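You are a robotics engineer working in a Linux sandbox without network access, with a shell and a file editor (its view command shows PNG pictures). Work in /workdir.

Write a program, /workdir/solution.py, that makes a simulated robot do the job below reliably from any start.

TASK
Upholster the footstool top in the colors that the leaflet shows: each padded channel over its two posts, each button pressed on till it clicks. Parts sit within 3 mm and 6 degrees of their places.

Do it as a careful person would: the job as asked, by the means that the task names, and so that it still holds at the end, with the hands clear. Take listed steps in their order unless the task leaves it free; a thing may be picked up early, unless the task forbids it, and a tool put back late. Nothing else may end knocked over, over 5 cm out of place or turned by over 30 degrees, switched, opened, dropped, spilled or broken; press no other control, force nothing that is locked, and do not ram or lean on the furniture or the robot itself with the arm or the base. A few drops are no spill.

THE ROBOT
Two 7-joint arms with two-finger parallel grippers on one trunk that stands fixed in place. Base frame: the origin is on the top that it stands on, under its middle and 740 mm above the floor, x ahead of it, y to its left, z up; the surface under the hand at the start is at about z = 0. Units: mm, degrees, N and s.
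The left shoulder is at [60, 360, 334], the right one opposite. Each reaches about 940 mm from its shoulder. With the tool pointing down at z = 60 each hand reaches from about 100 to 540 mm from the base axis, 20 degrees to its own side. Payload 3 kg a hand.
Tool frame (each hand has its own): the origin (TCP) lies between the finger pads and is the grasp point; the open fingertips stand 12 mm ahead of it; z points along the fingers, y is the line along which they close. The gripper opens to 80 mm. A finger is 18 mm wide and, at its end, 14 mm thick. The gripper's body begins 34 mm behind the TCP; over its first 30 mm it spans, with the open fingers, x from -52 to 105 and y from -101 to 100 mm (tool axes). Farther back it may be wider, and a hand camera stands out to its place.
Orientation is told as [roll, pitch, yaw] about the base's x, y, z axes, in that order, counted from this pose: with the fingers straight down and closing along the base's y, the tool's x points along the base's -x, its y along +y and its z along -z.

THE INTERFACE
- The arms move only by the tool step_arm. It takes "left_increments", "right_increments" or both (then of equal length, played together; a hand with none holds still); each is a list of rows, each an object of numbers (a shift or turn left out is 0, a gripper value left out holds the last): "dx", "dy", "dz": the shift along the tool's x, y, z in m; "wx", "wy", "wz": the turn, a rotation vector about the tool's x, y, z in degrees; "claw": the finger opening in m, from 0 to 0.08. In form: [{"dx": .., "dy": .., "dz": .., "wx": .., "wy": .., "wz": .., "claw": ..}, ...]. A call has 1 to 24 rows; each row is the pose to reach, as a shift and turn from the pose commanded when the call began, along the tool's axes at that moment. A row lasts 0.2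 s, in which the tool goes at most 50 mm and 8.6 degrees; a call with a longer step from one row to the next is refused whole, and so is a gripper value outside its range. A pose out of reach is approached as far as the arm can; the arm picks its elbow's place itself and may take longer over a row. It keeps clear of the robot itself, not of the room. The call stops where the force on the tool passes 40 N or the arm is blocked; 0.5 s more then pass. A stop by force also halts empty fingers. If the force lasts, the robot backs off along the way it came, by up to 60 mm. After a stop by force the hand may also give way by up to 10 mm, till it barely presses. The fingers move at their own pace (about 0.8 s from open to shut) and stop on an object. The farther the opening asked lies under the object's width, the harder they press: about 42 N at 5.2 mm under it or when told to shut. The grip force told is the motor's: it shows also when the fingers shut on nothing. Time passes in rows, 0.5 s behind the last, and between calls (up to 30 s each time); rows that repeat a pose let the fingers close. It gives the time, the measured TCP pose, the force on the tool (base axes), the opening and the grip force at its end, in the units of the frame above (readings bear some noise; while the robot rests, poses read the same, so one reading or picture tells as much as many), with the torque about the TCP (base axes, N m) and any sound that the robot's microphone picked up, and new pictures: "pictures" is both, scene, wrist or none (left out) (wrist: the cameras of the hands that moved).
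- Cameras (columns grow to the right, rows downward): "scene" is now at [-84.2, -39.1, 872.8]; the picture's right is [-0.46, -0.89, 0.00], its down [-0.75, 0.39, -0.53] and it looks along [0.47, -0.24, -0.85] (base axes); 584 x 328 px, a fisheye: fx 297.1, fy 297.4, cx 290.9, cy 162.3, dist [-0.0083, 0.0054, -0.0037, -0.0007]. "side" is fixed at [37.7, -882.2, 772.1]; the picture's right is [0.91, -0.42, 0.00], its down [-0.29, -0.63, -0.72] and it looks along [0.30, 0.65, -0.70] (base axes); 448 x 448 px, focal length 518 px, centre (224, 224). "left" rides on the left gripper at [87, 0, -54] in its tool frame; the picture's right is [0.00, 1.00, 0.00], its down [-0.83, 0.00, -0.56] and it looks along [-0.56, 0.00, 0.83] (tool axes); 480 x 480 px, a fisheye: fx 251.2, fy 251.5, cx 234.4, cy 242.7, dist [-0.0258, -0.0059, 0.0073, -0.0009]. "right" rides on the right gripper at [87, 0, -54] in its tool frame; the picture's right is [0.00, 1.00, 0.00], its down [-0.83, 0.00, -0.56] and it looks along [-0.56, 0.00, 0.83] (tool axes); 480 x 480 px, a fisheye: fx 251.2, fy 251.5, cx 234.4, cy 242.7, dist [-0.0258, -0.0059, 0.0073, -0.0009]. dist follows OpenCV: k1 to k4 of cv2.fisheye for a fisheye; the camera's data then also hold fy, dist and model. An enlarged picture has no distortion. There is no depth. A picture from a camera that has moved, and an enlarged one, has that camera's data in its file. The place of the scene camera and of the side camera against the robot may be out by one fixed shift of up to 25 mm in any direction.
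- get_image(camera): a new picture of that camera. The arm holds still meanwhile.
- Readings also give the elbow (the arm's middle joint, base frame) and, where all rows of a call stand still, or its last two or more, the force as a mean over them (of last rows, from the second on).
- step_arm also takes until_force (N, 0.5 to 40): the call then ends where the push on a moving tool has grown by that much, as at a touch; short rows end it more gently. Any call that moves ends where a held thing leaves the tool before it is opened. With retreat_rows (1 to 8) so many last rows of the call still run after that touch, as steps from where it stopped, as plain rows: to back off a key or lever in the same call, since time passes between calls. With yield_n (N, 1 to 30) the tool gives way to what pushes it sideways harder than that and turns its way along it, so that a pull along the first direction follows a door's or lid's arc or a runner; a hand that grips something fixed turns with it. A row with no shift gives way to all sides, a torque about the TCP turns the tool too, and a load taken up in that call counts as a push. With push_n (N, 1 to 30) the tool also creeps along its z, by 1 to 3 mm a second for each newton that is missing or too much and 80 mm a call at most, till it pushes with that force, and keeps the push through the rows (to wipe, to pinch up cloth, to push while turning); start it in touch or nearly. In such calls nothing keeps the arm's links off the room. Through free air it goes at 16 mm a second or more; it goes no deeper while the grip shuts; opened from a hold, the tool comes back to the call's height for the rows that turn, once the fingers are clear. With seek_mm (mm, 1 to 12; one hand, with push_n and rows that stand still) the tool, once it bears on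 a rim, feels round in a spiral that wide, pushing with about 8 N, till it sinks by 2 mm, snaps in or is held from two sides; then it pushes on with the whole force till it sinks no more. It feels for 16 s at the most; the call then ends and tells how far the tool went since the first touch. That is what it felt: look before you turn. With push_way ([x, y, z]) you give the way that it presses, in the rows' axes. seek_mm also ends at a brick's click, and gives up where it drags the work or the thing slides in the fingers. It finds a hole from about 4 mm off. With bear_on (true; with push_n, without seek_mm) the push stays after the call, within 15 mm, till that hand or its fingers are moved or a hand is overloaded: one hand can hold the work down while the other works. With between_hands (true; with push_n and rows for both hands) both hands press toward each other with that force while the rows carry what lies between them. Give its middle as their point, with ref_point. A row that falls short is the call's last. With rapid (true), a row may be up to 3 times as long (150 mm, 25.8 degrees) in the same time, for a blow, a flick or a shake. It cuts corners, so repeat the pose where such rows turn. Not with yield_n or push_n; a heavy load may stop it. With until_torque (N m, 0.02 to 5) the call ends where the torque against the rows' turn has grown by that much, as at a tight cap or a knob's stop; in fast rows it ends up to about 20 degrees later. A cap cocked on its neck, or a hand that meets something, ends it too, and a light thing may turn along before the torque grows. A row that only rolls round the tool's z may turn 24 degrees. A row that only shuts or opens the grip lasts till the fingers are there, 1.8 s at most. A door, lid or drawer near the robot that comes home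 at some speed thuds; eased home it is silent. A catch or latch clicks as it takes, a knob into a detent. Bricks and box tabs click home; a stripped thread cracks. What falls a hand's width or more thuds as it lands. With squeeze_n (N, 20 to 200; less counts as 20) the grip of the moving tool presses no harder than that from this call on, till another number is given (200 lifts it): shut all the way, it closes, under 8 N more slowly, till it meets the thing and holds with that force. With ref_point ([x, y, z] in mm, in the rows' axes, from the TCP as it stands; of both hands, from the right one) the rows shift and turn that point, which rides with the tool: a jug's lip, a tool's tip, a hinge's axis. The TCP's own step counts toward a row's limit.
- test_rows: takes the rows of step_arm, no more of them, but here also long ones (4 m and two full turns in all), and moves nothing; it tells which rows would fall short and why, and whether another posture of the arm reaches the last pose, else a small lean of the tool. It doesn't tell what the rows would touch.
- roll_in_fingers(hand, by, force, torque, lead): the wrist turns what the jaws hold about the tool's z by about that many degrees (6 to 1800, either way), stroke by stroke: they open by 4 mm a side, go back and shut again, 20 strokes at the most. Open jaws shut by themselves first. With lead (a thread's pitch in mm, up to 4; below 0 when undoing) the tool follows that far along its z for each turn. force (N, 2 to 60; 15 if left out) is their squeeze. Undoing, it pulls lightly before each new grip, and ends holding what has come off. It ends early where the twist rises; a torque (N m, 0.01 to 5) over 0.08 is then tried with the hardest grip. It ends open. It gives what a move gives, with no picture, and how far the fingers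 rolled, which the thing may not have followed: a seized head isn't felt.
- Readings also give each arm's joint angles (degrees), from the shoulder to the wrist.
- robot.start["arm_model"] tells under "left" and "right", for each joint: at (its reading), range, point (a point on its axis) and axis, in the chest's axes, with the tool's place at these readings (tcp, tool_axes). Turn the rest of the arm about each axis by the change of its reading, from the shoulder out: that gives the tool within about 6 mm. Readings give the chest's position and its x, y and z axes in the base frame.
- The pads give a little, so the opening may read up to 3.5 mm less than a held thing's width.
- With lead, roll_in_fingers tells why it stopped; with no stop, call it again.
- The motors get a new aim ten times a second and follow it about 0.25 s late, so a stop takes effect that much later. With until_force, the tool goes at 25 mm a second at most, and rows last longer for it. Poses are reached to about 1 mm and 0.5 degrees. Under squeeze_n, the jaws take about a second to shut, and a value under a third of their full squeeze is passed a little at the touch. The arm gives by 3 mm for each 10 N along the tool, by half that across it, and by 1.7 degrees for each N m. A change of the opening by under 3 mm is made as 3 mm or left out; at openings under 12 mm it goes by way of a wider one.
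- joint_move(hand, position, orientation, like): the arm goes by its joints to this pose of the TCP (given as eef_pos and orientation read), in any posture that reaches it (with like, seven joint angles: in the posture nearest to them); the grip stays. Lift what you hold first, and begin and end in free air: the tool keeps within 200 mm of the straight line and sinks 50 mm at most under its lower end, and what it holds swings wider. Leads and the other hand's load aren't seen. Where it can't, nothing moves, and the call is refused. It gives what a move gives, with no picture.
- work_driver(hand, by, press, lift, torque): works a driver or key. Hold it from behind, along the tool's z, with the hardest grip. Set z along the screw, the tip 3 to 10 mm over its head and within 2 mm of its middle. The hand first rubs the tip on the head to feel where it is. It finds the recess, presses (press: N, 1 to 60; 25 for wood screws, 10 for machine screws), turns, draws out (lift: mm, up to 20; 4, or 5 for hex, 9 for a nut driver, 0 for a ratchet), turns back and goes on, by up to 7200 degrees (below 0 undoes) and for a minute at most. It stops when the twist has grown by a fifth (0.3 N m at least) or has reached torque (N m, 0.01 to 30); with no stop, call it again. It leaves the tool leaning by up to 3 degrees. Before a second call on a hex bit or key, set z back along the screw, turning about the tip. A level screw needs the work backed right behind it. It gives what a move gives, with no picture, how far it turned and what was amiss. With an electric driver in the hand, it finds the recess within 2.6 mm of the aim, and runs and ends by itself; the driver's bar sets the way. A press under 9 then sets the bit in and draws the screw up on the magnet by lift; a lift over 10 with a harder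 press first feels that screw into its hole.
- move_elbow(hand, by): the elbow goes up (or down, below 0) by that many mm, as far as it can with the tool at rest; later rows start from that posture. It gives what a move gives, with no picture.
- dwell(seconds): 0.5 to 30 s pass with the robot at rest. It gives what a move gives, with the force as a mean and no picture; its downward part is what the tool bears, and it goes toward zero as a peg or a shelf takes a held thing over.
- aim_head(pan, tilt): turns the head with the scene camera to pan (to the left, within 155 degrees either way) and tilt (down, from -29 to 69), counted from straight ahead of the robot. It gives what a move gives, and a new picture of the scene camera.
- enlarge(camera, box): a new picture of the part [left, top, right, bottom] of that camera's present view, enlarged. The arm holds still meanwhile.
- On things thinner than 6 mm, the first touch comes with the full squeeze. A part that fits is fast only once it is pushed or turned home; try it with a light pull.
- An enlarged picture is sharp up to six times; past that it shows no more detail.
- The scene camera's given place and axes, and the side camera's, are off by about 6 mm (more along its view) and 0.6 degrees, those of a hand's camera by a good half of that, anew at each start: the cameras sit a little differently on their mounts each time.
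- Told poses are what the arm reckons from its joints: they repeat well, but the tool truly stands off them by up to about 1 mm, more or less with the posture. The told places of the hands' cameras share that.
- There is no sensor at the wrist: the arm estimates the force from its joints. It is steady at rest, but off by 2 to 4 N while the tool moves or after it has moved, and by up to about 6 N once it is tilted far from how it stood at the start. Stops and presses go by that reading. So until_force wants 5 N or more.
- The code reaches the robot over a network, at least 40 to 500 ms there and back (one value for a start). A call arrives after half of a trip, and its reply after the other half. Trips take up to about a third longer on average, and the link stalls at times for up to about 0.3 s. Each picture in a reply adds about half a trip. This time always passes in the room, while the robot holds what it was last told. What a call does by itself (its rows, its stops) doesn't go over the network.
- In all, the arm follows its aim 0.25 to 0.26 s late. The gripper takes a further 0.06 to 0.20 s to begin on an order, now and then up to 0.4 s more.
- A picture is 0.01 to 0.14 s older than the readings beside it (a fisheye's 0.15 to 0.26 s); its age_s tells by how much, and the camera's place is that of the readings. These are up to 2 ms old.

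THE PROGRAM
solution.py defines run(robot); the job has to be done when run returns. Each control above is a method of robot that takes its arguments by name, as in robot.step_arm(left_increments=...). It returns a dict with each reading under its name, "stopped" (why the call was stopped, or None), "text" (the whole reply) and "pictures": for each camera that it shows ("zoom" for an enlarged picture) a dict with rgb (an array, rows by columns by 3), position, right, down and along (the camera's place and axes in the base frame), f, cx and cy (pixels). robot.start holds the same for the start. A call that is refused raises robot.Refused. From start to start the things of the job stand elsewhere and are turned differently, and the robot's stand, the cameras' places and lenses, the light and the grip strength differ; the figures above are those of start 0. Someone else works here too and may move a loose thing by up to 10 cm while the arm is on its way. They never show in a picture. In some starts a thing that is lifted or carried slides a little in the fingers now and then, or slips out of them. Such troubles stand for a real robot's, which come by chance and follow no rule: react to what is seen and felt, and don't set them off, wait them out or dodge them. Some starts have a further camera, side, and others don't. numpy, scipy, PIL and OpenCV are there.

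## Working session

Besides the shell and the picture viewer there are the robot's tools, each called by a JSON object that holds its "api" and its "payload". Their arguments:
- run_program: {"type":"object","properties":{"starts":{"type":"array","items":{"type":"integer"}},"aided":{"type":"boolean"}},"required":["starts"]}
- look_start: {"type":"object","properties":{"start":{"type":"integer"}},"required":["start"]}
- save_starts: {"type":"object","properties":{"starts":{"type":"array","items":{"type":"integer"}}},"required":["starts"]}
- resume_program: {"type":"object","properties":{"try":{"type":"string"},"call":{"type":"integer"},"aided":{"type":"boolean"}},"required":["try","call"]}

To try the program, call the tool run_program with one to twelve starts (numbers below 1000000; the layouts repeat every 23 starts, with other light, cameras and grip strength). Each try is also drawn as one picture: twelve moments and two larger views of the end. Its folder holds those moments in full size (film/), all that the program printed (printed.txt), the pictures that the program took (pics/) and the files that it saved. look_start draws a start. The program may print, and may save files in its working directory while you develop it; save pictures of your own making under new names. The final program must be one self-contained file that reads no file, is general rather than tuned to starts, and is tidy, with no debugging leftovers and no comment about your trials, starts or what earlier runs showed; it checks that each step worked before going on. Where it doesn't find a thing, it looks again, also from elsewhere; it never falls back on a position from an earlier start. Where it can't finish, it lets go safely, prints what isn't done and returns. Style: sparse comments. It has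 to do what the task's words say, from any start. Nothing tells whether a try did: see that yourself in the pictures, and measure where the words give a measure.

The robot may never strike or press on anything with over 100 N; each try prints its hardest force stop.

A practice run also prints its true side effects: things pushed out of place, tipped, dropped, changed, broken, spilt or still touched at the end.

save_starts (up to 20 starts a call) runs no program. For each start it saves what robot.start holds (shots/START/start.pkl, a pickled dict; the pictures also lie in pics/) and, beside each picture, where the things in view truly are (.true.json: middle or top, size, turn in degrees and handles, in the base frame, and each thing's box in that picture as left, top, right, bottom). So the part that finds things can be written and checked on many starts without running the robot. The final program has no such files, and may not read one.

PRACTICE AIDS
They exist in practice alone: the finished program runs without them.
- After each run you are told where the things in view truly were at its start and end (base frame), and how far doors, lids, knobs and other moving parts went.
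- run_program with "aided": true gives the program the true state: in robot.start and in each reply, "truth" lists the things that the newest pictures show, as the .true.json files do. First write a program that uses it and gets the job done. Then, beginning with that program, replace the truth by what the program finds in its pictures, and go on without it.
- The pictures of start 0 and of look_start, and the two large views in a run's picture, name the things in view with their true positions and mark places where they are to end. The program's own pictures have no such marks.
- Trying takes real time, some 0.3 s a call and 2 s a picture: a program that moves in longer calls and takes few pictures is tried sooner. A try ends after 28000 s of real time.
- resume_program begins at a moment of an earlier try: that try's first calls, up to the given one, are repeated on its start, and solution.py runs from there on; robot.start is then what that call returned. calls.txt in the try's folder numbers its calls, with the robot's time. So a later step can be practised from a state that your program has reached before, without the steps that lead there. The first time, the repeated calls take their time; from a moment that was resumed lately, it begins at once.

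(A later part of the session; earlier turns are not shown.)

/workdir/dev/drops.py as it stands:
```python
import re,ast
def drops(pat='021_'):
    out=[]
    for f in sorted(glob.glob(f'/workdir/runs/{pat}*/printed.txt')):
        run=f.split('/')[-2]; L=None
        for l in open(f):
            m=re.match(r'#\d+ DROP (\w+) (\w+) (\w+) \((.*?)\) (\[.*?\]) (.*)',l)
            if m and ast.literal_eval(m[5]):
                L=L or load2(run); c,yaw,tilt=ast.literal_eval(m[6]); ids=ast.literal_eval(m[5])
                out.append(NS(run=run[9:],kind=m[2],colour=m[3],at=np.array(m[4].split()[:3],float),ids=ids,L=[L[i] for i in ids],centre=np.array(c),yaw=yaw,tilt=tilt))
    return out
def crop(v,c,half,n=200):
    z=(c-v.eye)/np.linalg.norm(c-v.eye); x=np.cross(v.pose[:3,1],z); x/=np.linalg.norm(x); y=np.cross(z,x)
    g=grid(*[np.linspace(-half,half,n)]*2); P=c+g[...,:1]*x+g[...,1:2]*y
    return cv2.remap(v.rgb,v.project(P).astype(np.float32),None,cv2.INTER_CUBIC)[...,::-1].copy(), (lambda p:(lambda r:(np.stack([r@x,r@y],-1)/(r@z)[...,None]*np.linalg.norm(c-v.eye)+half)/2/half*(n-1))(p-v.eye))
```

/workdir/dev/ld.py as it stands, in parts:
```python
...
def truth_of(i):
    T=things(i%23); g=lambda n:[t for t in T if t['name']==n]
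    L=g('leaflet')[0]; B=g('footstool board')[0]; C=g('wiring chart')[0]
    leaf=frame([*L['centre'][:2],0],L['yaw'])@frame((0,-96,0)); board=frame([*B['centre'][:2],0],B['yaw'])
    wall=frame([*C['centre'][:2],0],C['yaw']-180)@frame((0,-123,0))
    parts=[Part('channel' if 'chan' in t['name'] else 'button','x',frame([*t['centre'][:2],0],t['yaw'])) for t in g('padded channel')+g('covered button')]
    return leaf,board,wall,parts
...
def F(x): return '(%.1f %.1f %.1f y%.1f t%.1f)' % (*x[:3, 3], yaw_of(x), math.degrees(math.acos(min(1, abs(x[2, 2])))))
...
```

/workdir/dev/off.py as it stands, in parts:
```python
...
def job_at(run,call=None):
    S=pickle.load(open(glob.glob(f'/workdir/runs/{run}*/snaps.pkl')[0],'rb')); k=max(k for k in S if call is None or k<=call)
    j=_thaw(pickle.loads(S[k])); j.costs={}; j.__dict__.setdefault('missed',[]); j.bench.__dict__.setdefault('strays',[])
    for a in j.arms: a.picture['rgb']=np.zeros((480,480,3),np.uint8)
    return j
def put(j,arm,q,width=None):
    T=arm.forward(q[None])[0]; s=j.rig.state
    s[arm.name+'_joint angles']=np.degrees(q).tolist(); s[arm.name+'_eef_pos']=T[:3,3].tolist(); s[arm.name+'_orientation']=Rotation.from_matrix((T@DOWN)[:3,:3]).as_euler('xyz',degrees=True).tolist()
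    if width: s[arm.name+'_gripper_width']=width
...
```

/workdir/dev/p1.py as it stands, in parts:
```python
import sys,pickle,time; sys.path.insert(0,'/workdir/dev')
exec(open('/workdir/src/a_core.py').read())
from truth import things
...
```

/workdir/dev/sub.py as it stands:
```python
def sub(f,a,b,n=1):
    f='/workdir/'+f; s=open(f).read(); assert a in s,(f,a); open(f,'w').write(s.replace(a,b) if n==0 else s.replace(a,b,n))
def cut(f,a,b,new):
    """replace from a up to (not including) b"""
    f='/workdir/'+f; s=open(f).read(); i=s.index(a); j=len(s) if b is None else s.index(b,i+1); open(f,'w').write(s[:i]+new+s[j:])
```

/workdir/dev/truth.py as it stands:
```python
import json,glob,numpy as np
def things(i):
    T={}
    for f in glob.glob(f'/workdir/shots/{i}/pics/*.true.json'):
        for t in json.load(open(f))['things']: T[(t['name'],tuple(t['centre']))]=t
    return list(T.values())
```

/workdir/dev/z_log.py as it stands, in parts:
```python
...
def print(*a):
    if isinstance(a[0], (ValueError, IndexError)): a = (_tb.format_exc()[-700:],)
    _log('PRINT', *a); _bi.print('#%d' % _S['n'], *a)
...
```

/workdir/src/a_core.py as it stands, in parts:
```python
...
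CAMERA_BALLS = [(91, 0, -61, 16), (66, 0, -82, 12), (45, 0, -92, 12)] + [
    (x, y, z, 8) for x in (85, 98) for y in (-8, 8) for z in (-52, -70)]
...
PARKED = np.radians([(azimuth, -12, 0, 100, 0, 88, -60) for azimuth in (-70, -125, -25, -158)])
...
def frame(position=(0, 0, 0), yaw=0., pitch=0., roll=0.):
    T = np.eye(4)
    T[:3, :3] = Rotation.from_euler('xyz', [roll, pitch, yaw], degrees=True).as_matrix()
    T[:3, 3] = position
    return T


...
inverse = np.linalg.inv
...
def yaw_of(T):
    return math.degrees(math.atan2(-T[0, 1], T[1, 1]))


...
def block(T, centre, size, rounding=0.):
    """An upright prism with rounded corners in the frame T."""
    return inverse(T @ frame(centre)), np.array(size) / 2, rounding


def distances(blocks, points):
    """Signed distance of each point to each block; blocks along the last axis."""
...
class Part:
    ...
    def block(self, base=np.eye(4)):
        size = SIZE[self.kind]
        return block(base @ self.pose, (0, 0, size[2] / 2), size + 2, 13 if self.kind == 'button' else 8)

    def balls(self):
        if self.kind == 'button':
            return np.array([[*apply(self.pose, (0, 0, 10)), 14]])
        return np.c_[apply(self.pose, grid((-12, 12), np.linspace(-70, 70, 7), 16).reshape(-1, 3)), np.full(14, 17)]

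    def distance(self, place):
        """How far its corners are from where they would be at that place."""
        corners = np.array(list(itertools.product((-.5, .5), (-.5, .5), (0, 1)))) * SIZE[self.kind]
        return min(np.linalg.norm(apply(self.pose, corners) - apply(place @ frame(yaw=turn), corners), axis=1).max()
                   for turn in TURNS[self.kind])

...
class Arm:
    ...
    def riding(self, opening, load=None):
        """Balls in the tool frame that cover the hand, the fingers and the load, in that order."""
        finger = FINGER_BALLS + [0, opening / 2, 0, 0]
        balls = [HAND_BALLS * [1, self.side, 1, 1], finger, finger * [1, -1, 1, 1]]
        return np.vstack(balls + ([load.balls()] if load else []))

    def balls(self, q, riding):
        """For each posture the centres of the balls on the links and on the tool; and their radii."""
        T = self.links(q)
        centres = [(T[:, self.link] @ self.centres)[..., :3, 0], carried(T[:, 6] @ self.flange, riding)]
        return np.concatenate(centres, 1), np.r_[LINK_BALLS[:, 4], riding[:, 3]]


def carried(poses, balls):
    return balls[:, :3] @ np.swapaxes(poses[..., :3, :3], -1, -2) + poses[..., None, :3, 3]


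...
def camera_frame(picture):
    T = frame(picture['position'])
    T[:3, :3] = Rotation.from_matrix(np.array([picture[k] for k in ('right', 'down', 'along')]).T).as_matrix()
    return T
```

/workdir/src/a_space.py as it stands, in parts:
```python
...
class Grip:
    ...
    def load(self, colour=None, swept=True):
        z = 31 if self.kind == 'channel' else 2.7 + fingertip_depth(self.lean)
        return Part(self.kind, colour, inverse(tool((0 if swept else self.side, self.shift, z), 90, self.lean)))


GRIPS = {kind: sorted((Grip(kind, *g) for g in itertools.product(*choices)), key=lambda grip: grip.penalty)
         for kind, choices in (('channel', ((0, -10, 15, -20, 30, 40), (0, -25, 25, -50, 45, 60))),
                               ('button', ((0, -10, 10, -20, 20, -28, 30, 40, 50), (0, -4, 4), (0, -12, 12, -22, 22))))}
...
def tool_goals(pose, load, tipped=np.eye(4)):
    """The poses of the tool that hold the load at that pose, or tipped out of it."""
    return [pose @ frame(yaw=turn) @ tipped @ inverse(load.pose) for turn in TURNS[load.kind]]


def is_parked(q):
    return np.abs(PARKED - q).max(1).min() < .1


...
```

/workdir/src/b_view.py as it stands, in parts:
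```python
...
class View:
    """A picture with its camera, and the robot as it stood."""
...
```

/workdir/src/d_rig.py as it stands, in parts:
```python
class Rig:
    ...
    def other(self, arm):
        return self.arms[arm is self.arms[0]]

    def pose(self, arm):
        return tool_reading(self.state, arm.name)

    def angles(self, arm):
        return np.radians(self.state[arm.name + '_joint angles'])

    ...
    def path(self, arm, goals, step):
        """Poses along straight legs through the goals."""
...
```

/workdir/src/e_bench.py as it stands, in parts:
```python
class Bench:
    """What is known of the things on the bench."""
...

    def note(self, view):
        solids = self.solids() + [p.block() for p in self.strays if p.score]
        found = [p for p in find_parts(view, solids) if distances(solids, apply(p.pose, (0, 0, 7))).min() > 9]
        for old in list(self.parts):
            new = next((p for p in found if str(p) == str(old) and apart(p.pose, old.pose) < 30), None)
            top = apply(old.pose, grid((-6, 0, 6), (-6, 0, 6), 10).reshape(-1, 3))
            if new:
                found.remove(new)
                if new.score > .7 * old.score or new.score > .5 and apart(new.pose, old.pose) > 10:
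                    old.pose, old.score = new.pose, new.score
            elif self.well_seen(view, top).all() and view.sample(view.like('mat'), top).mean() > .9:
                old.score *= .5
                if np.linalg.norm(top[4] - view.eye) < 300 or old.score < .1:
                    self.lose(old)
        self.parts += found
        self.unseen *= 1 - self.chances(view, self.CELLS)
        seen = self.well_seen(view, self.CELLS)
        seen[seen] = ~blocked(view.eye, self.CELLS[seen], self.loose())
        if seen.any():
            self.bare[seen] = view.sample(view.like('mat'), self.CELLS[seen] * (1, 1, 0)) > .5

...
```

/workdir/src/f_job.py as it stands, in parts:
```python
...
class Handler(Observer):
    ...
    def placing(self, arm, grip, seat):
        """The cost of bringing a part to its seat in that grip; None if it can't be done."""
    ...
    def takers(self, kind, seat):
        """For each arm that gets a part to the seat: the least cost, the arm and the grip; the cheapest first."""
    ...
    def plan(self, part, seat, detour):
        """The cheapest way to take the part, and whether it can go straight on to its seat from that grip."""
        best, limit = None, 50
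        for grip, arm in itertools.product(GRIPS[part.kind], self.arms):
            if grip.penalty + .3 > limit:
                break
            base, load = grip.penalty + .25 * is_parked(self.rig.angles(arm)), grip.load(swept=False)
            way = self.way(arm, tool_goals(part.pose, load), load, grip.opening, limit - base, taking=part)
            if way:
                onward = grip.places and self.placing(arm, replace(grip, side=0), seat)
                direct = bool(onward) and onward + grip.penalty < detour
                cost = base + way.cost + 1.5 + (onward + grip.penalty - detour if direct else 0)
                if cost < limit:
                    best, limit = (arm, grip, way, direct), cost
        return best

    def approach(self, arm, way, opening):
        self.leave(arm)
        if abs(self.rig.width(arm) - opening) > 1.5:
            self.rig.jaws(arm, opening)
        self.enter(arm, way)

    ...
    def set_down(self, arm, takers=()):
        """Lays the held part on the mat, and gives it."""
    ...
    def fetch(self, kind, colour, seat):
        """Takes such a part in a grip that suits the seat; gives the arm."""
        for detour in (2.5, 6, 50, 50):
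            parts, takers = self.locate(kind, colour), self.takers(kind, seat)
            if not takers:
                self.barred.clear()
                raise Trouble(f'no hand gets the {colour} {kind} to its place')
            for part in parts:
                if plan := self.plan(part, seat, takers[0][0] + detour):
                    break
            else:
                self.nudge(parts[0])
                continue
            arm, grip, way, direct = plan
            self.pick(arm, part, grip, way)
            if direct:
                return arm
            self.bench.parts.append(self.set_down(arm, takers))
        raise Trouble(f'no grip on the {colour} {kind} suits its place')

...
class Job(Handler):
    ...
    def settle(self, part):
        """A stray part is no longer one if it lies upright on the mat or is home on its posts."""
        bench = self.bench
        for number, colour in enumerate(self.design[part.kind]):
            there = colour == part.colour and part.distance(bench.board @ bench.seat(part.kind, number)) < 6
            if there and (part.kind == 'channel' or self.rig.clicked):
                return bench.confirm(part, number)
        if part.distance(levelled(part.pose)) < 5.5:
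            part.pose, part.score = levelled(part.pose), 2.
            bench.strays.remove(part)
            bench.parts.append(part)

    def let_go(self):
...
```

```bash
cd /workdir; cat dev/ld.py; grep -n "def truth_of" -A25 dev/drops.py; ls runs | tail -30 | tr '\n' ' '
```

```text
import sys,pickle,glob,time; sys.path.insert(0,'/workdir/dev')
for f in sorted(glob.glob('/workdir/src/[a-y]_*.py')): exec(compile(open(f).read(),f,'exec'))
from truth import things
from types import SimpleNamespace as NS
def mkview(d,arm):
    v=View.__new__(View); v.__dict__.update({k:x for k,x in d.items() if k not in('pose','clear','logs','chroma','tones')}); v.arm=arm; return v
View.load=[]

def load(run):
    L=pickle.load(open(glob.glob(f'/workdir/runs/{run}*/log.pkl')[0],'rb'))
    A={h:NS(correction=frame(),mat=None,name=h) for h in('left','right')}
    for l in L: l['v']=mkview(l['v'],A[l['arm']])
    return L
def line(im,v,P,col=(0,0,255),k=1,n=12):
    P=np.asarray(P,float); P=np.vstack([np.linspace(a,b,n) for a,b in zip(P,P[1:])])
    cv2.polylines(im,[np.round(((v.project(P)+.5)*k-.5)*16).astype(np.int32)],False,col,1,cv2.LINE_AA,4)
def sheet(ims,n,f='/workdir/v/a.png'):
    h,w=ims[0].shape[:2]; ims=[cv2.resize(i,(w,h)) if i.shape[:2]!=(h,w) else i for i in ims]; ims=[i if i.ndim==3 else np.dstack([i]*3) for i in ims]; ims+=[np.zeros_like(ims[0])]*(-len(ims)%n)
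    cv2.imwrite(f,np.vstack([np.hstack(ims[i:i+n]) for i in range(0,len(ims),n)]))
def bgr(v): return v.rgb[...,::-1].copy()
def truth_of(i):
    T=things(i%23); g=lambda n:[t for t in T if t['name']==n]
    L=g('leaflet')[0]; B=g('footstool board')[0]; C=g('wiring chart')[0]
    leaf=frame([*L['centre'][:2],0],L['yaw'])@frame((0,-96,0)); board=frame([*B['centre'][:2],0],B['yaw'])
    wall=frame([*C['centre'][:2],0],C['yaw']-180)@frame((0,-123,0))
    parts=[Part('channel' if 'chan' in t['name'] else 'button','x',frame([*t['centre'][:2],0],t['yaw'])) for t in g('padded channel')+g('covered button')]
    return leaf,board,wall,parts
RUNS=[('011_start14',14)]+[('013_start%d'%i,i) for i in(26,28,32,33,36,42)]
def load2(run):
    L=pickle.load(open(sorted(glob.glob(f'/workdir/runs/{run}*/log.pkl'))[0],'rb'))
    A={h:NS(correction=frame(),mat=None,name=h) for h in('left','right')}
    for l in L:
        l['v']['rgb']=cv2.imdecode(l['v']['rgb'],1)
        l['v']=mkview(l['v'],A[l['arm']])
        if 'load' not in l['v'].__dict__: l['v'].load=[Part(*l['held']).block(l['v'].tool)] if l['held'] else []
    return L
def setup(l):
    v=l['v']; v.arm.correction=l['correction'].copy(); v.arm.mat=l['mat']; return v
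def F(x): return '(%.1f %.1f %.1f y%.1f t%.1f)' % (*x[:3, 3], yaw_of(x), math.degrees(math.acos(min(1, abs(x[2, 2])))))
def bench_of(l):
    b=Bench(); b.board,b.leaflet,b.wall,b.channels,b.buttons=l['board'],l['leaflet'],l['wall'],list(l['channels']),list(l['buttons'])
    b.parts=[Part(*p) for p in l['parts']]; return b
def label(im,s): cv2.putText(im,str(s),(4,16),0,.55,(0,255,255),1,cv2.LINE_AA); return im
def good(run,s):
    L=load2(run); C=pickle.load(open('/workdir/v/corr.pkl','rb'))
    for l in L: l['correction']=C[s,l['arm']][0]
    return L
021_start104 021_start108 021_start109 022_start115 022_start120 022_start122 022_start128 023_start115 024_start115 025_start115 026_start115 027_start121 027_start129 027_start130 027_start138 028_start133 028_start134 028_start135 028_start136 028_start144 029_start137 029_start139 029_start140 029_start141 029_start142 030_start215 030_start216 030_start217 030_start218 030_start219 
```

```bash
cd /workdir; export OMP_NUM_THREADS=1 OPENBLAS_NUM_THREADS=1; ls runs | tr '\n' ' '; cat > dev/w1.py <<'E'
exec(open('/workdir/dev/off.py').read())
for i in (10,11):
    leaf,board,wall,parts=truth_of(i); print(i,F(leaf),F(board),F(wall),[F(p.pose) for p in parts[:4]])
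E
python3 dev/w1.py; for r in runs/*start102 runs/*start103; do echo $r; grep -n "pick \|set_down\|PRINT\|get_bearings" $r/trace.txt | cut -c1-260 | head -24; done
```

```text
003_start8 004_start20 005_start20 006_start20 007_start20 008_start20 009_start20 010_start20 011_start14 012_start7 013_start23 013_start26 013_start28 013_start29 013_start32 013_start33 013_start36 013_start42 014_start1 014_start20 015_start10 016_start7 017_start7 018_start43 018_start47 019_start43 019_start47 019_start49 019_start55 020_start100 020_start101 020_start93 020_start94 020_start95 020_start96 020_start97 020_start98 021_start102 021_start103 021_start104 021_start108 021_start109 022_start115 022_start120 022_start122 022_start128 023_start115 024_start115 025_start115 026_start115 027_start121 027_start129 027_start130 027_start138 028_start133 028_start134 028_start135 028_start136 028_start144 029_start137 029_start139 029_start140 029_start141 029_start142 030_start215 030_start216 030_start217 030_start218 030_start219 10 (442.1 18.1 0.0 y-45.0 t0.0) (221.0 -160.0 0.0 y-133.0 t0.0) (593.0 169.0 0.0 y-45.0 t0.0) ['(207.0 52.0 0.0 y-48.0 t0.0)', '(133.0 136.0 0.0 y-41.0 t0.0)', '(577.0 -349.0 0.0 y51.0 t0.0)', '(383.0 -223.0 0.0 y-46.0 t0.0)']
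11 (465.9 -3.7 0.0 y-46.0 t0.0) (236.0 -164.0 0.0 y46.0 t0.0) (593.0 169.0 0.0 y-45.0 t0.0) ['(234.0 55.0 0.0 y-49.0 t0.0)', '(168.0 102.0 0.0 y-44.0 t0.0)', '(530.0 -243.0 0.0 y-53.0 t0.0)', '(393.0 -218.0 0.0 y-42.0 t0.0)']
runs/021_start102
19:  58   99.1 get_bearings -> [(443.0 16.7 0.0 y-45.3 t0.0) (587.4 159.4 0.0 y-45.0 t0.0) (221.2 -158.7 0.0 y-133.1 t0.0)](['teal', 'cream', 'grey', 'orange'], ['cream', 'cream', 'orange', 'orange', 'teal', 'teal', 'grey', 'grey'])teal button(674.6 -206.8 0.0
21:  58   99.1  pick right teal channel(207.9 49.2 0.0 y131.6 t0.0)0.43 grip0/0/0 way0.1(207.9 49.2 31.0 y41.6 t0.0)[0.0, 0.0, 50.0][70.0, 8.0, -0.0, 150.0, 0.0, 22.0, 28.0]
24:  63  106.5 PRINT the teal channel is not where it was
26:  63  106.5  pick right teal channel(149.2 31.7 0.0 y133.4 t0.0)1.18 grip0/0/0 way0.4(149.2 31.7 31.0 y-136.6 t0.0)[17.7, 17.7, 55.0][70.0, 5.0, 5.0, 152.0, -1.0, 23.0, -147.0]
49:  85  139.1  pick right cream channel(133.6 135.3 0.0 y138.2 t0.0)1.00 grip0/0/0 way0.1(133.6 135.3 31.0 y-131.8 t0.0)[0.0, 0.0, 50.0][82.0, 15.0, -0.0, 137.0, -0.0, 27.0, -147.0]
58:  95  153.4 PRINT the cream channel cannot be brought to its place in this grip
59:  95  153.4 set_down right
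68: 105  170.4  pick right cream channel(270.4 -450.2 0.0 y-45.0 t0.0)1.00 grip0/0/0 way1.3(270.4 -450.2 31.0 y45.0 t0.0)[0.0, 0.0, 50.0][-94.0, 13.0, 82.0, 159.0, 145.0, -23.0, -205.0]
91: 126  198.5  pick right grey channel(577.0 -349.1 0.0 y51.0 t0.0)0.65 grip0/0/0 way0.2(577.0 -349.1 31.0 y141.0 t0.0)[0.0, 0.0, 50.0][1.0, 17.0, -0.0, 134.0, -0.0, 29.0, -140.0]
116: 151  235.3 pick left orange channel(381.4 -221.1 0.0 y134.3 t0.0)0.72 grip0/0/0 way0.4(381.4 -221.1 31.0 y-135.7 t0.0)[0.0, 0.0, 50.0][61.0, 37.0, -0.0, 101.0, 0.0, 43.0, -75.0]
130: 183  285.6 PRINT DROP board channel orange (182.8 -171.5 92.1 y42.0 t0.1) [42, 43, 44] ([166.0, -187.0, 58.0], -132.0, 41)
131: 183  285.6 pick right cream button(48.5 202.1 0.0 y81.0 t0.0)1.48 grip-20/0/0 way0.7(48.5 202.1 17.1 y129.0 t20.0)[0.0, 0.0, 50.0][70.0, 24.0, 21.0, 134.0, 29.0, 9.0, -68.0]
146: 217  343.2 PRINT DROP tilt button cream (162.6 30.2 127.3 y89.3 t79.1) [48, 49, 50] ([168.0, 30.0, 13.0], 90.0, 90)
147: 217  343.2 pick left orange button(319.1 19.6 0.0 y148.8 t0.0)1.05 grip0/0/0 way0.2(319.1 19.6 14.7 y-97.2 t0.0)[0.0, 0.0, 50.0][53.0, 10.0, 0.0, 151.0, 0.0, 19.0, -44.0]
160: 245  385.4 PRINT DROP board button orange (238.0 -60.2 105.4 y-112.0 t0.1) [54, 55, 56] ([237.0, -60.0, 55.0], -131.0, 8)
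161: 245  385.4 pick right grey button(392.3 -486.3 0.0 y71.2 t0.0)0.97 grip0/0/0 way0.2(392.3 -486.3 14.7 y41.2 t0.0)[0.0, 0.0, 50.0][-21.0, 2.0, 0.0, 164.0, 0.0, 15.0, -62.0]
175: 279  445.4 PRINT DROP board button grey (155.0 -166.0 105.2 y-151.7 t0.2) [60, 61] ([157.0, -164.0, 87.0], -46.0, 16)
176: 279  445.4 pick right cream button(186.6 315.3 0.0 y165.5 t0.0)0.80 grip-20/-4/12 way0.7(198.4 319.9 17.1 y129.5 t20.0)[17.7, -17.7, 55.0][40.0, 44.0, 35.0, 107.0, -13.0, 27.0, -53.0]
187: 303  491.4 PRINT DROP tilt button cream (137.7 222.3 126.0 y45.3 t71.3) [] ([151.0, 208.0, 7.0], 176.0, 180)
188: 303  491.4 pick right teal button(673.9 -208.7 0.0 y1.4 t0.0)0.79 grip0/0/0 way0.1(673.9 -208.7 14.7 y-10.6 t0.0)[0.0, 0.0, 50.0][14.0, 34.0, 0.0, 109.0, -0.0, 38.0, 24.0]
201: 331  531.4 PRINT DROP board button teal (350.8 -168.3 105.1 y-123.6 t0.3) [68, 69, 70] ([373.0, -189.0, 7.0], -158.0, 180)
202: 331  531.4 pick right grey button(748.4 -275.6 0.0 y90.7 t0.0)0.41 grip0/0/0 way0.1(748.4 -275.6 14.7 y96.7 t0.0)[0.0, 0.0, 50.0][7.0, 43.0, 0.0, 92.0, -0.0, 45.0, -90.0]
214: 358  570.3 PRINT DROP board button grey (226.2 -54.7 105.2 y62.8 t0.1) [74, 75, 76] ([166.0, -15.0, 7.0], 131.0, 0)
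215: 358  570.3 pick left orange button(290.2 252.2 0.0 y119.9 t0.0)3.10 grip0/0/0 way2.0(290.2 252.2 14.7 y-12.1 t0.0)[0.0, 0.0, 50.0][-29.0, 17.0, 65.0, 155.0, 137.0, -23.0, -116.0]
runs/021_start103
20:  56  106.4 get_bearings -> [(465.2 -3.9 0.0 y-46.7 t0.0) (612.1 134.6 0.0 y-45.1 t0.0) (235.9 -165.6 -0.0 y45.7 t0.0)](['teal', 'cream', 'grey', 'orange'], ['cream', 'cream', 'orange', 'orange', 'teal', 'teal', 'grey', 'grey'])teal button(595.1 -282.1 0.0 
21:  56  106.4 pick left teal channel(232.6 54.5 0.0 y131.1 t0.0)0.68 grip0/0/0 way0.3(232.6 54.5 31.0 y-138.9 t0.0)[0.0, 0.0, 50.0][61.0, -3.0, -0.0, 165.0, -0.0, 18.0, -78.0]
32:  82  153.8 PRINT DROP board channel teal (176.5 -174.2 92.2 y41.4 t0.3) [19, 20] ([172.0, -181.0, 51.0], -133.0, 39)
33:  82  153.8 pick right cream channel(170.2 101.8 0.0 y135.2 t0.0)1.05 grip0/0/0 way0.2(170.2 101.8 31.0 y-134.8 t0.0)[0.0, 0.0, 50.0][77.0, 12.0, 0.0, 142.0, 0.0, 25.0, -149.0]
48: 118  221.5 PRINT DROP tilt channel cream (300.3 -449.6 150.1 y0.2 t81.1) [24, 25, 26] ([290.0, -450.0, 16.0], 180.0, 0)
49: 118  221.5 pick right grey channel(528.1 -242.8 0.0 y127.2 t0.0)0.92 grip0/0/0 way0.2(528.1 -242.8 31.0 y37.2 t0.0)[0.0, 0.0, 50.0][14.0, 13.0, 0.0, 141.0, 0.0, 26.0, -23.0]
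63: 151  280.8 PRINT DROP board channel grey (281.3 -217.1 91.9 y-145.7 t0.2) [30, 31, 32] ([280.0, -215.0, 52.0], -151.0, 34)
64: 151  280.8 pick right orange channel(392.2 -216.4 0.0 y138.2 t0.0)0.63 grip30/0/0 way2.9(392.2 -216.4 31.0 y48.2 t30.0)[140.0, 0.0, 50.0][23.0, 27.0, -1.0, 115.0, -13.0, 66.0, -18.0]
72: 163  303.5 PRINT Traceback (most recent call last):
```

```bash
cd /workdir; export OMP_NUM_THREADS=1 OPENBLAS_NUM_THREADS=1; cat > dev/w1.py <<'E'
exec(open('/workdir/dev/off.py').read())
j=job_at('029_start137'); b=j.bench; j.barred=[]; b.strays=[]
for a in j.arms: put(j,a,PARKED[0],80); a.held=None
for i,slot,ch in ((10,3,['x','x','x',None]),(11,0,[None]*4)):
    b.leaflet,b.board,b.wall,parts=truth_of(i); j.costs={}; b.channels=ch; b.buttons=[None]*8; b.parts=parts[4:]
    seat=b.seat('channel',slot); print(i,F(b.board@seat))
    for arm in j.arms:
        print(arm.name,[(g.lean,g.shift,round(c,1),round(g.penalty,1)) for g in GRIPS['channel'] if g.places and (c:=j.placing(arm,g,seat))])
    tk=j.takers('channel',seat); print([(round(c,1),a.name,g) for c,a,g in tk])
    p=Part('channel','x',frame((390,-269,0),-60) if i==10 else frame((360,-359,0),0)); b.parts.append(p)
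    for detour in (2.5,6,50):
        pl=j.plan(p,seat,tk[0][0]+detour); print(detour,pl and (pl[0].name,pl[1],round(pl[2].cost,1),pl[3]))
E
time python3 dev/w1.py
```

```text
10 (163.2 -222.0 14.0 y-133.0 t0.0)
left [(30, 60, np.float64(1.7), 2.8)]
right []
[(np.float64(7.3), 'left', Grip(kind='channel', lean=30, shift=60, side=0))]
2.5 ('left', Grip(kind='channel', lean=0, shift=0, side=0), np.float64(0.2), False)
6 ('left', Grip(kind='channel', lean=0, shift=0, side=0), np.float64(0.2), False)
50 ('left', Grip(kind='channel', lean=0, shift=0, side=0), np.float64(0.2), False)
11 (177.1 -225.0 14.0 y46.0 t0.0)
left [(30, 60, np.float64(1.6), 2.8), (40, 45, np.float64(3.2), 2.8), (40, 60, np.float64(1.9), 3.1)]
right [(40, 45, np.float64(5.9), 2.8), (40, 60, np.float64(3.2), 3.1)]
[(np.float64(7.2), 'left', Grip(kind='channel', lean=30, shift=60, side=0)), (np.float64(9.5), 'right', Grip(kind='channel', lean=40, shift=60, side=0))]
2.5 ('left', Grip(kind='channel', lean=0, shift=0, side=0), np.float64(0.2), False)
6 ('left', Grip(kind='channel', lean=0, shift=0, side=0), np.float64(0.2), False)
50 ('left', Grip(kind='channel', lean=0, shift=0, side=0), np.float64(0.2), False)
real	0m8.385s
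user	0m7.251s
sys	0m0.708s
```

```bash
cd /workdir; export OMP_NUM_THREADS=1 OPENBLAS_NUM_THREADS=1; ls runs/030_start218/pics | wc -l; ls runs/030_start218/pics | tail -4; cat runs/030_start218/pics/003_left.json; echo; grep -c get_image runs/030_start218/calls.txt; ls shots | head -50 | tr '\n' ' '
```

```text
728
991_right.json
991_right.png
998_right.json
998_right.png
{"position": [460.0, -56.6, 464.6], "right": [-0.0004, 1.0, -0.0002], "down": [0.8259, 0.0005, 0.5638], "along": [0.5638, -0.0, -0.8259], "f": 251.2, "cx": 234.4, "cy": 242.7, "fy": 251.5, "dist": [-0.0258, -0.0059, 0.0073, -0.0009], "model": "fisheye", "age_s": 0.225}
360
0 1 10 11 12 13 14 15 16 17 18 19 2 20 21 22 23 24 25 26 27 28 29 3 30 31 4 5 6 7 8 9 
```

{"api": "save_starts", "payload": {"starts": [217,218]}}

```text
shots/217: start.pkl, pics/000_scene.true.json, pics/000_right.true.json, pics/000_left.true.json, pics/000_side.true.json
shots/218: start.pkl, pics/000_scene.true.json, pics/000_right.true.json, pics/000_left.true.json, pics/000_side.true.json
```

```bash
cd /workdir; export OMP_NUM_THREADS=1 OPENBLAS_NUM_THREADS=1; cat > dev/w2.py <<'E'
exec(open('/workdir/dev/off.py').read())
import json,os
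from PIL import Image
start=pickle.load(open('/workdir/shots/218/start.pkl','rb'))
arms={h:Arm(h,start) for h in('left','right')}
b=Bench(); b.leaflet,b.board,b.wall,parts=truth_of(11)
fs=sorted([f for f in glob.glob('/workdir/runs/030_start218/pics/*.json') if ('left' in f or 'right' in f) and '000_' not in f],key=lambda f:int(os.path.basename(f).split('_')[0]))
last=''
for f in fs[int(sys.argv[1]):int(sys.argv[2])]:
    p=json.load(open(f)); p['rgb']=np.array(Image.open(f[:-4]+'png').convert('RGB')); arm=arms[os.path.basename(f)[:-5].split('_')[1]]
    hand=camera_frame(p)@inverse(arm.mount); rid=arm.riding(60)[len(CAMERA_BALLS):]
    v=View(p,arm,hand,(carried(hand,rid),rid[:,3])); b.note(v)
    s=' '.join('%s(%d,%d,y%d)%.2f'%(q,*q.pose[:2,3],yaw_of(q.pose),q.score) for q in b.parts if q.colour=='grey' and q.kind=='channel' or np.hypot(q.pose[0,3]-530,q.pose[1,3]+243)<100)
    if s!=last: print(os.path.basename(f),s)
    last=s
E
time python3 dev/w2.py 0 240 | cut -c1-250
```

```text
003_left.json teal button(598,-287,y173)0.61 grey channel(533,-248,y128)0.45
004_right.json teal button(598,-287,y173)0.61 grey channel(535,-241,y128)0.34
010_left.json teal button(598,-287,y173)0.61 grey channel(538,-248,y128)0.33
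042_right.json teal button(598,-287,y173)0.61 grey channel(531,-246,y128)0.24
067_right.json teal button(592,-280,y97)0.80 grey channel(534,-243,y130)0.47
085_right.json teal button(591,-281,y97)0.63 grey channel(532,-244,y129)0.46
098_left.json teal button(591,-281,y97)0.63 grey channel(532,-249,y128)0.33
114_right.json teal button(591,-281,y97)0.63 grey channel(536,-246,y136)0.24 cream channel(515,-233,y128)0.24
143_right.json teal button(591,-286,y85)0.69 grey channel(530,-246,y127)0.35 cream channel(515,-233,y128)0.24
158_left.json teal button(595,-285,y96)0.78 grey channel(530,-246,y127)0.35 cream channel(515,-233,y128)0.24
163_left.json teal button(598,-281,y107)1.02 grey channel(535,-241,y126)0.60 cream channel(515,-233,y128)0.24
197_right.json teal button(593,-286,y109)0.83 grey channel(530,-246,y126)0.46 cream channel(515,-233,y128)0.24
202_right.json teal button(595,-281,y134)0.84 grey channel(538,-242,y129)0.47 cream channel(515,-233,y128)0.24
247_left.json teal button(594,-286,y71)0.67 grey channel(532,-247,y127)0.51 cream channel(515,-233,y128)0.24
259_right.json teal button(590,-287,y148)0.58 grey channel(532,-247,y127)0.51 cream channel(515,-233,y128)0.24
299_left.json teal button(596,-286,y52)0.64 grey channel(538,-249,y130)0.36 cream channel(515,-233,y128)0.24
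308_left.json teal button(594,-285,y93)0.81 grey channel(538,-249,y130)0.36 cream channel(515,-233,y128)0.24
363_right.json teal button(594,-285,y93)0.81 grey channel(538,-249,y130)0.36 cream channel(515,-233,y128)0.24 grey button(492,-300,y125)0.31
396_left.json teal button(595,-286,y91)0.69 grey channel(533,-248,y127)0.44 cream channel(515,-233,y128)0.24 grey button(492,-300,y125)0.31
411_right.json teal button(590,-287,y124)0.63 grey channel(533,-248,y127)0.44 cream channel(515,-233,y128)0.24 grey button(492,-300,y125)0.31
418_right.json teal button(591,-284,y104)0.49 grey channel(533,-248,y127)0.44 cream channel(515,-233,y128)0.24 grey button(492,-300,y125)0.31
439_right.json teal button(592,-286,y176)0.77 grey channel(533,-248,y127)0.44 cream channel(515,-233,y128)0.24 grey button(492,-300,y125)0.31
442_right.json teal button(596,-282,y116)0.82 grey channel(539,-243,y128)0.51 cream channel(515,-233,y128)0.24 grey button(492,-300,y125)0.31
479_right.json teal button(596,-282,y116)0.82 grey channel(539,-243,y128)0.51 cream channel(515,-233,y128)0.24 grey button(493,-299,y160)0.65
486_right.json teal button(596,-282,y116)0.82 grey channel(539,-243,y128)0.51 cream channel(515,-233,y128)0.24 grey button(493,-299,y160)0.65 cream button(458,-274,y162)0.09
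741_right.json teal button(591,-286,y122)0.70 grey channel(529,-245,y126)0.49 cream channel(515,-233,y128)0.24 grey button(493,-299,y160)0.65 cream button(458,-274,y162)0.09
752_right.json teal button(593,-281,y88)0.78 grey channel(534,-244,y127)0.54 cream channel(515,-233,y128)0.24 grey button(493,-299,y160)0.65 cream button(458,-274,y162)0.09
772_right.json teal button(595,-281,y133)1.08 grey channel(532,-242,y127)0.81 cream channel(515,-233,y128)0.24 grey button(493,-299,y160)0.65 cream button(458,-274,y162)0.09
782_right.json teal button(591,-287,y112)0.85 grey channel(532,-242,y127)0.81 cream channel(515,-233,y128)0.24 grey button(493,-299,y160)0.65 cream button(458,-274,y162)0.09
848_right.json teal button(592,-288,y149)0.68 grey channel(532,-242,y127)0.81 cream channel(515,-233,y128)0.24 grey button(493,-299,y160)0.65 cream button(458,-274,y162)0.09
855_right.json teal button(597,-283,y59)0.99 grey channel(532,-242,y127)0.81 cream channel(515,-233,y128)0.24 grey button(493,-299,y160)0.65 cream button(458,-274,y162)0.09
862_right.json teal button(597,-283,y59)0.99 grey channel(532,-242,y127)0.81 cream channel(515,-233,y128)0.24 grey button(493,-299,y160)0.65 cream button(462,-301,y10)0.31
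909_right.json teal button(599,-283,y104)0.94 grey channel(531,-245,y126)0.66 cream channel(515,-233,y128)0.24 grey button(493,-299,y160)0.65 cream button(462,-301,y10)0.31
936_right.json teal button(596,-280,y46)0.95 grey channel(531,-245,y126)0.66 cream channel(515,-233,y128)0.24 grey button(493,-299,y160)0.65 cream button(462,-301,y10)0.31
1009_right.json teal button(598,-283,y135)1.10 grey channel(531,-245,y126)0.66 cream channel(515,-233,y128)0.24 grey button(493,-299,y160)0.65 cream button(462,-301,y10)0.31
1013_right.json teal button(598,-283,y135)1.10 grey channel(529,-247,y126)0.66 cream channel(515,-233,y128)0.24 grey button(493,-299,y160)0.65 cream button(462,-301,y10)0.31
1027_left.json teal button(598,-281,y116)0.84 grey channel(529,-247,y126)0.66 cream channel(515,-233,y128)0.24 grey button(493,-299,y160)0.65 cream button(462,-301,y10)0.31
1049_left.json teal button(595,-286,y65)0.73 grey channel(532,-247,y127)0.60 cream channel(515,-233,y128)0.24 grey button(493,-299,y160)0.65 cream button(462,-301,y10)0.31
1113_left.json teal button(595,-286,y142)0.62 grey channel(532,-248,y127)0.54 cream channel(515,-233,y128)0.24 grey button(493,-299,y160)0.65 cream button(462,-301,y10)0.31
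1121_right.json teal button(593,-286,y13)0.93 grey channel(528,-245,y126)0.80 cream channel(515,-233,y128)0.24 grey button(493,-299,y160)0.65 cream button(462,-301,y10)0.31
1137_left.json teal button(595,-286,y78)0.70 grey channel(531,-248,y126)0.65 cream channel(515,-233,y128)0.24 grey button(493,-299,y160)0.65 cream button(462,-301,y10)0.31
1184_left.json teal button(593,-284,y84)0.67 grey channel(531,-248,y126)0.65 cream channel(515,-233,y128)0.24 grey button(493,-299,y160)0.65 cream button(462,-301,y10)0.31
1191_left.json teal button(594,-285,y95)0.71 grey channel(531,-248,y126)0.65 cream channel(515,-233,y128)0.24 grey button(493,-299,y160)0.65 cream button(462,-301,y10)0.31
1274_left.json teal button(594,-285,y92)0.69 grey channel(531,-248,y126)0.65 cream channel(515,-233,y128)0.24 grey button(493,-299,y160)0.65 cream button(462,-301,y10)0.31
1281_left.json teal button(594,-285,y86)0.71 grey channel(531,-248,y126)0.65 cream channel(515,-233,y128)0.24 grey button(493,-299,y160)0.65 cream button(462,-301,y10)0.31
real	1m2.829s
user	0m45.363s
sys	0m2.436s
```

```bash
cd /workdir; export OMP_NUM_THREADS=1 OPENBLAS_NUM_THREADS=1; cat > /tmp/t.py <<'E'
import sys; sys.path.insert(0,'/workdir/dev')
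from sub import sub,cut
cut('src/f_job.py','''        best, limit = None, 50
        for grip, arm in itertools.product(GRIPS[part.kind], self.arms):''','''    def approach(''','''        best, limit = None, np.inf
        for grip, arm in itertools.product(GRIPS[part.kind], self.arms):
            base, load = grip.penalty + .25 * is_parked(self.rig.angles(arm)), grip.load(swept=False)
            spare = min(50, limit - base - (min(detour, grip.penalty + .1) if grip.places else detour))
            way = spare > .2 and self.way(arm, tool_goals(part.pose, load), load, grip.opening, spare, taking=part)
            if way:
                onward = grip.places and self.placing(arm, replace(grip, side=0), seat)
                rest = min(detour, onward + grip.penalty) if onward else detour
                if base + way.cost + rest < limit:
                    best, limit = (arm, grip, way, rest < detour), base + way.cost + rest
        return best

''')
sub('src/f_job.py','for detour in (2.5, 6, 50, 50):','for detour in (2, 6, 50, 50):')
sub('src/f_job.py','self.bench.parts.append(self.set_down(arm, takers))','self.bench.add(self.set_down(arm, takers))')
sub('src/f_job.py','            bench.parts.append(part)\n','            bench.add(part)\n')
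sub('src/e_bench.py','''        self.parts += found
''','''        for part in found:
            self.add(part)
''')
sub('src/e_bench.py','''    def note(self, view):''','''    def add(self, new):
        """Of two parts in one place only one is real; an eyelet may pass for a button, and grey for cream."""
        def yields(old):
            if old.kind != new.kind:
                return old.kind == 'button'
            return new.score > (min(.5, .7 * old.score) if old.colour == new.colour else old.score)

        rivals = [p for p in self.parts if p.covers(new) or new.covers(p)]
        if all(map(yields, rivals)):
            self.parts = [p for p in self.parts if p not in rivals] + [new]

    def note(self, view):''')
sub('src/a_core.py','''    def distance(self, place):''','''    def covers(self, other):
        return distances([self.block()], other.balls()[:, :3]).min() < 0

    def distance(self, place):''')
E
python3 /tmp/t.py; python3 dev/w1.py | tail -1; cat dev/truth.py; python3 - <<'E'
import json
d=json.load(open('/workdir/shots/218/pics/000_scene.true.json'))
print(type(d), (d if isinstance(d,list) else list(d.items()))[:3])
E
```

```text
50 ('left', Grip(kind='channel', lean=30, shift=60, side=0), np.float64(0.7), np.True_)
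import json,glob,numpy as np
def things(i):
    T={}
    for f in glob.glob(f'/workdir/shots/{i}/pics/*.true.json'):
        for t in json.load(open(f))['things']: T[(t['name'],tuple(t['centre']))]=t
    return list(T.values())
<class 'dict'> [('time_s', 0.0), ('things', [{'name': 'footstool board', 'centre': [236.0, -164.0, 25.0], 'size': [257.0, 201.0, 50.0], 'yaw': 46.0, 'tilt': 0, 'foot_top_z': [0.0, 50.0], 'box': [290, 114, 390, 210]}, {'name': 'padded channel', 'centre': [234.0, 55.0, 16.0], 'size': [54.0, 170.0, 32.0], 'yaw': -49.0, 'tilt': 0, 'foot_top_z': [0.0, 32.0], 'box': [249, 140, 295, 186]}, {'name': 'padded channel', 'centre': [168.0, 102.0, 16.0], 'size': [54.0, 170.0, 32.0], 'yaw': -44.0, 'tilt': 0, 'foot_top_z': [0.0, 32.0], 'box': [232, 161, 282, 207]}, {'name': 'padded channel', 'centre': [530.0, -243.0, 16.0], 'size': [54.0, 170.0, 32.0], 'yaw': -53.0, 'tilt': 0, 'foot_top_z': [0.0, 32.0], 'box': [331, 63, 374, 102]}, {'name': 'padded channel', 'centre': [393.0, -218.0, 16.0], 'size': [54.0, 170.0, 32.0], 'yaw': -42.0, 'tilt': 0, 'foot_top_z': [0.0, 32.0], 'box': [327, 96, 376, 134]}, {'name': 'covered button', 'centre': [10.0, 203.0, 7.0], 'size': [26.0, 26.0, 14.0], 'yaw': 162.0, 'tilt': 0, 'foot_top_z': [0.0, 14.0], 'box': [219, 231, 228, 241]}, {'name': 'covered button', 'centre': [76.0, -83.0, 7.0], 'size': [26.0, 26.0, 14.0], 'yaw': -21.0, 'tilt': 0, 'foot_top_z': [0.0, 14.0], 'box': [314, 206, 324, 215]}, {'name': 'covered button', 'centre': [370.0, 261.0, 7.0], 'size': [26.0, 26.0, 14.0], 'yaw': -68.0, 'tilt': 0, 'foot_top_z': [0.0, 14.0]}, {'name': 'covered button', 'centre': [102.0, 179.0, 7.0], 'size': [26.0, 26.0, 14.0], 'yaw': -106.0, 'tilt': 0, 'foot_top_z': [0.0, 14.0], 'box': [227, 201, 236, 210]}, {'name': 'covered button', 'centre':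 [526.0, -352.0, 7.0], 'size': [26.0, 26.0, 14.0], 'yaw': -69.0, 'tilt': 0, 'foot_top_z': [0.0, 14.0]}, {'name': 'covered button', 'centre': [596.0, -282.0, 7.0], 'size': [26.0, 26.0, 14.0], 'yaw': 169.0, 'tilt': 0, 'foot_top_z': [0.0, 14.0]}, {'name': 'covered button', 'centre': [651.0, -309.0, 7.0], 'size': [26.0, 26.0, 14.0], 'yaw': 97.0, 'tilt': 0, 'foot_top_z': [0.0, 14.0]}, {'name': 'covered button', 'centre': [601.0, -393.0, 7.0], 'size': [26.0, 26.0, 14.0], 'yaw': -143.0, 'tilt': 0, 'foot_top_z': [0.0, 14.0]}, {'name': 'leaflet', 'centre': [535.0, 63.0, 133.0], 'size': [420.0, 193.0, 265.0], 'yaw': -46.0, 'tilt': 0, 'foot_top_z': [0.0, 265.0], 'box': [189, 15, 326, 141]}, {'name': 'wiring chart', 'centre': [680.0, 256.0, 195.0], 'size': [420.0, 183.0, 390.0], 'yaw': 135.0, 'tilt': 0, 'foot_top_z': [0.0, 390.0], 'box': [136, -46, 257, 81]}])]
```

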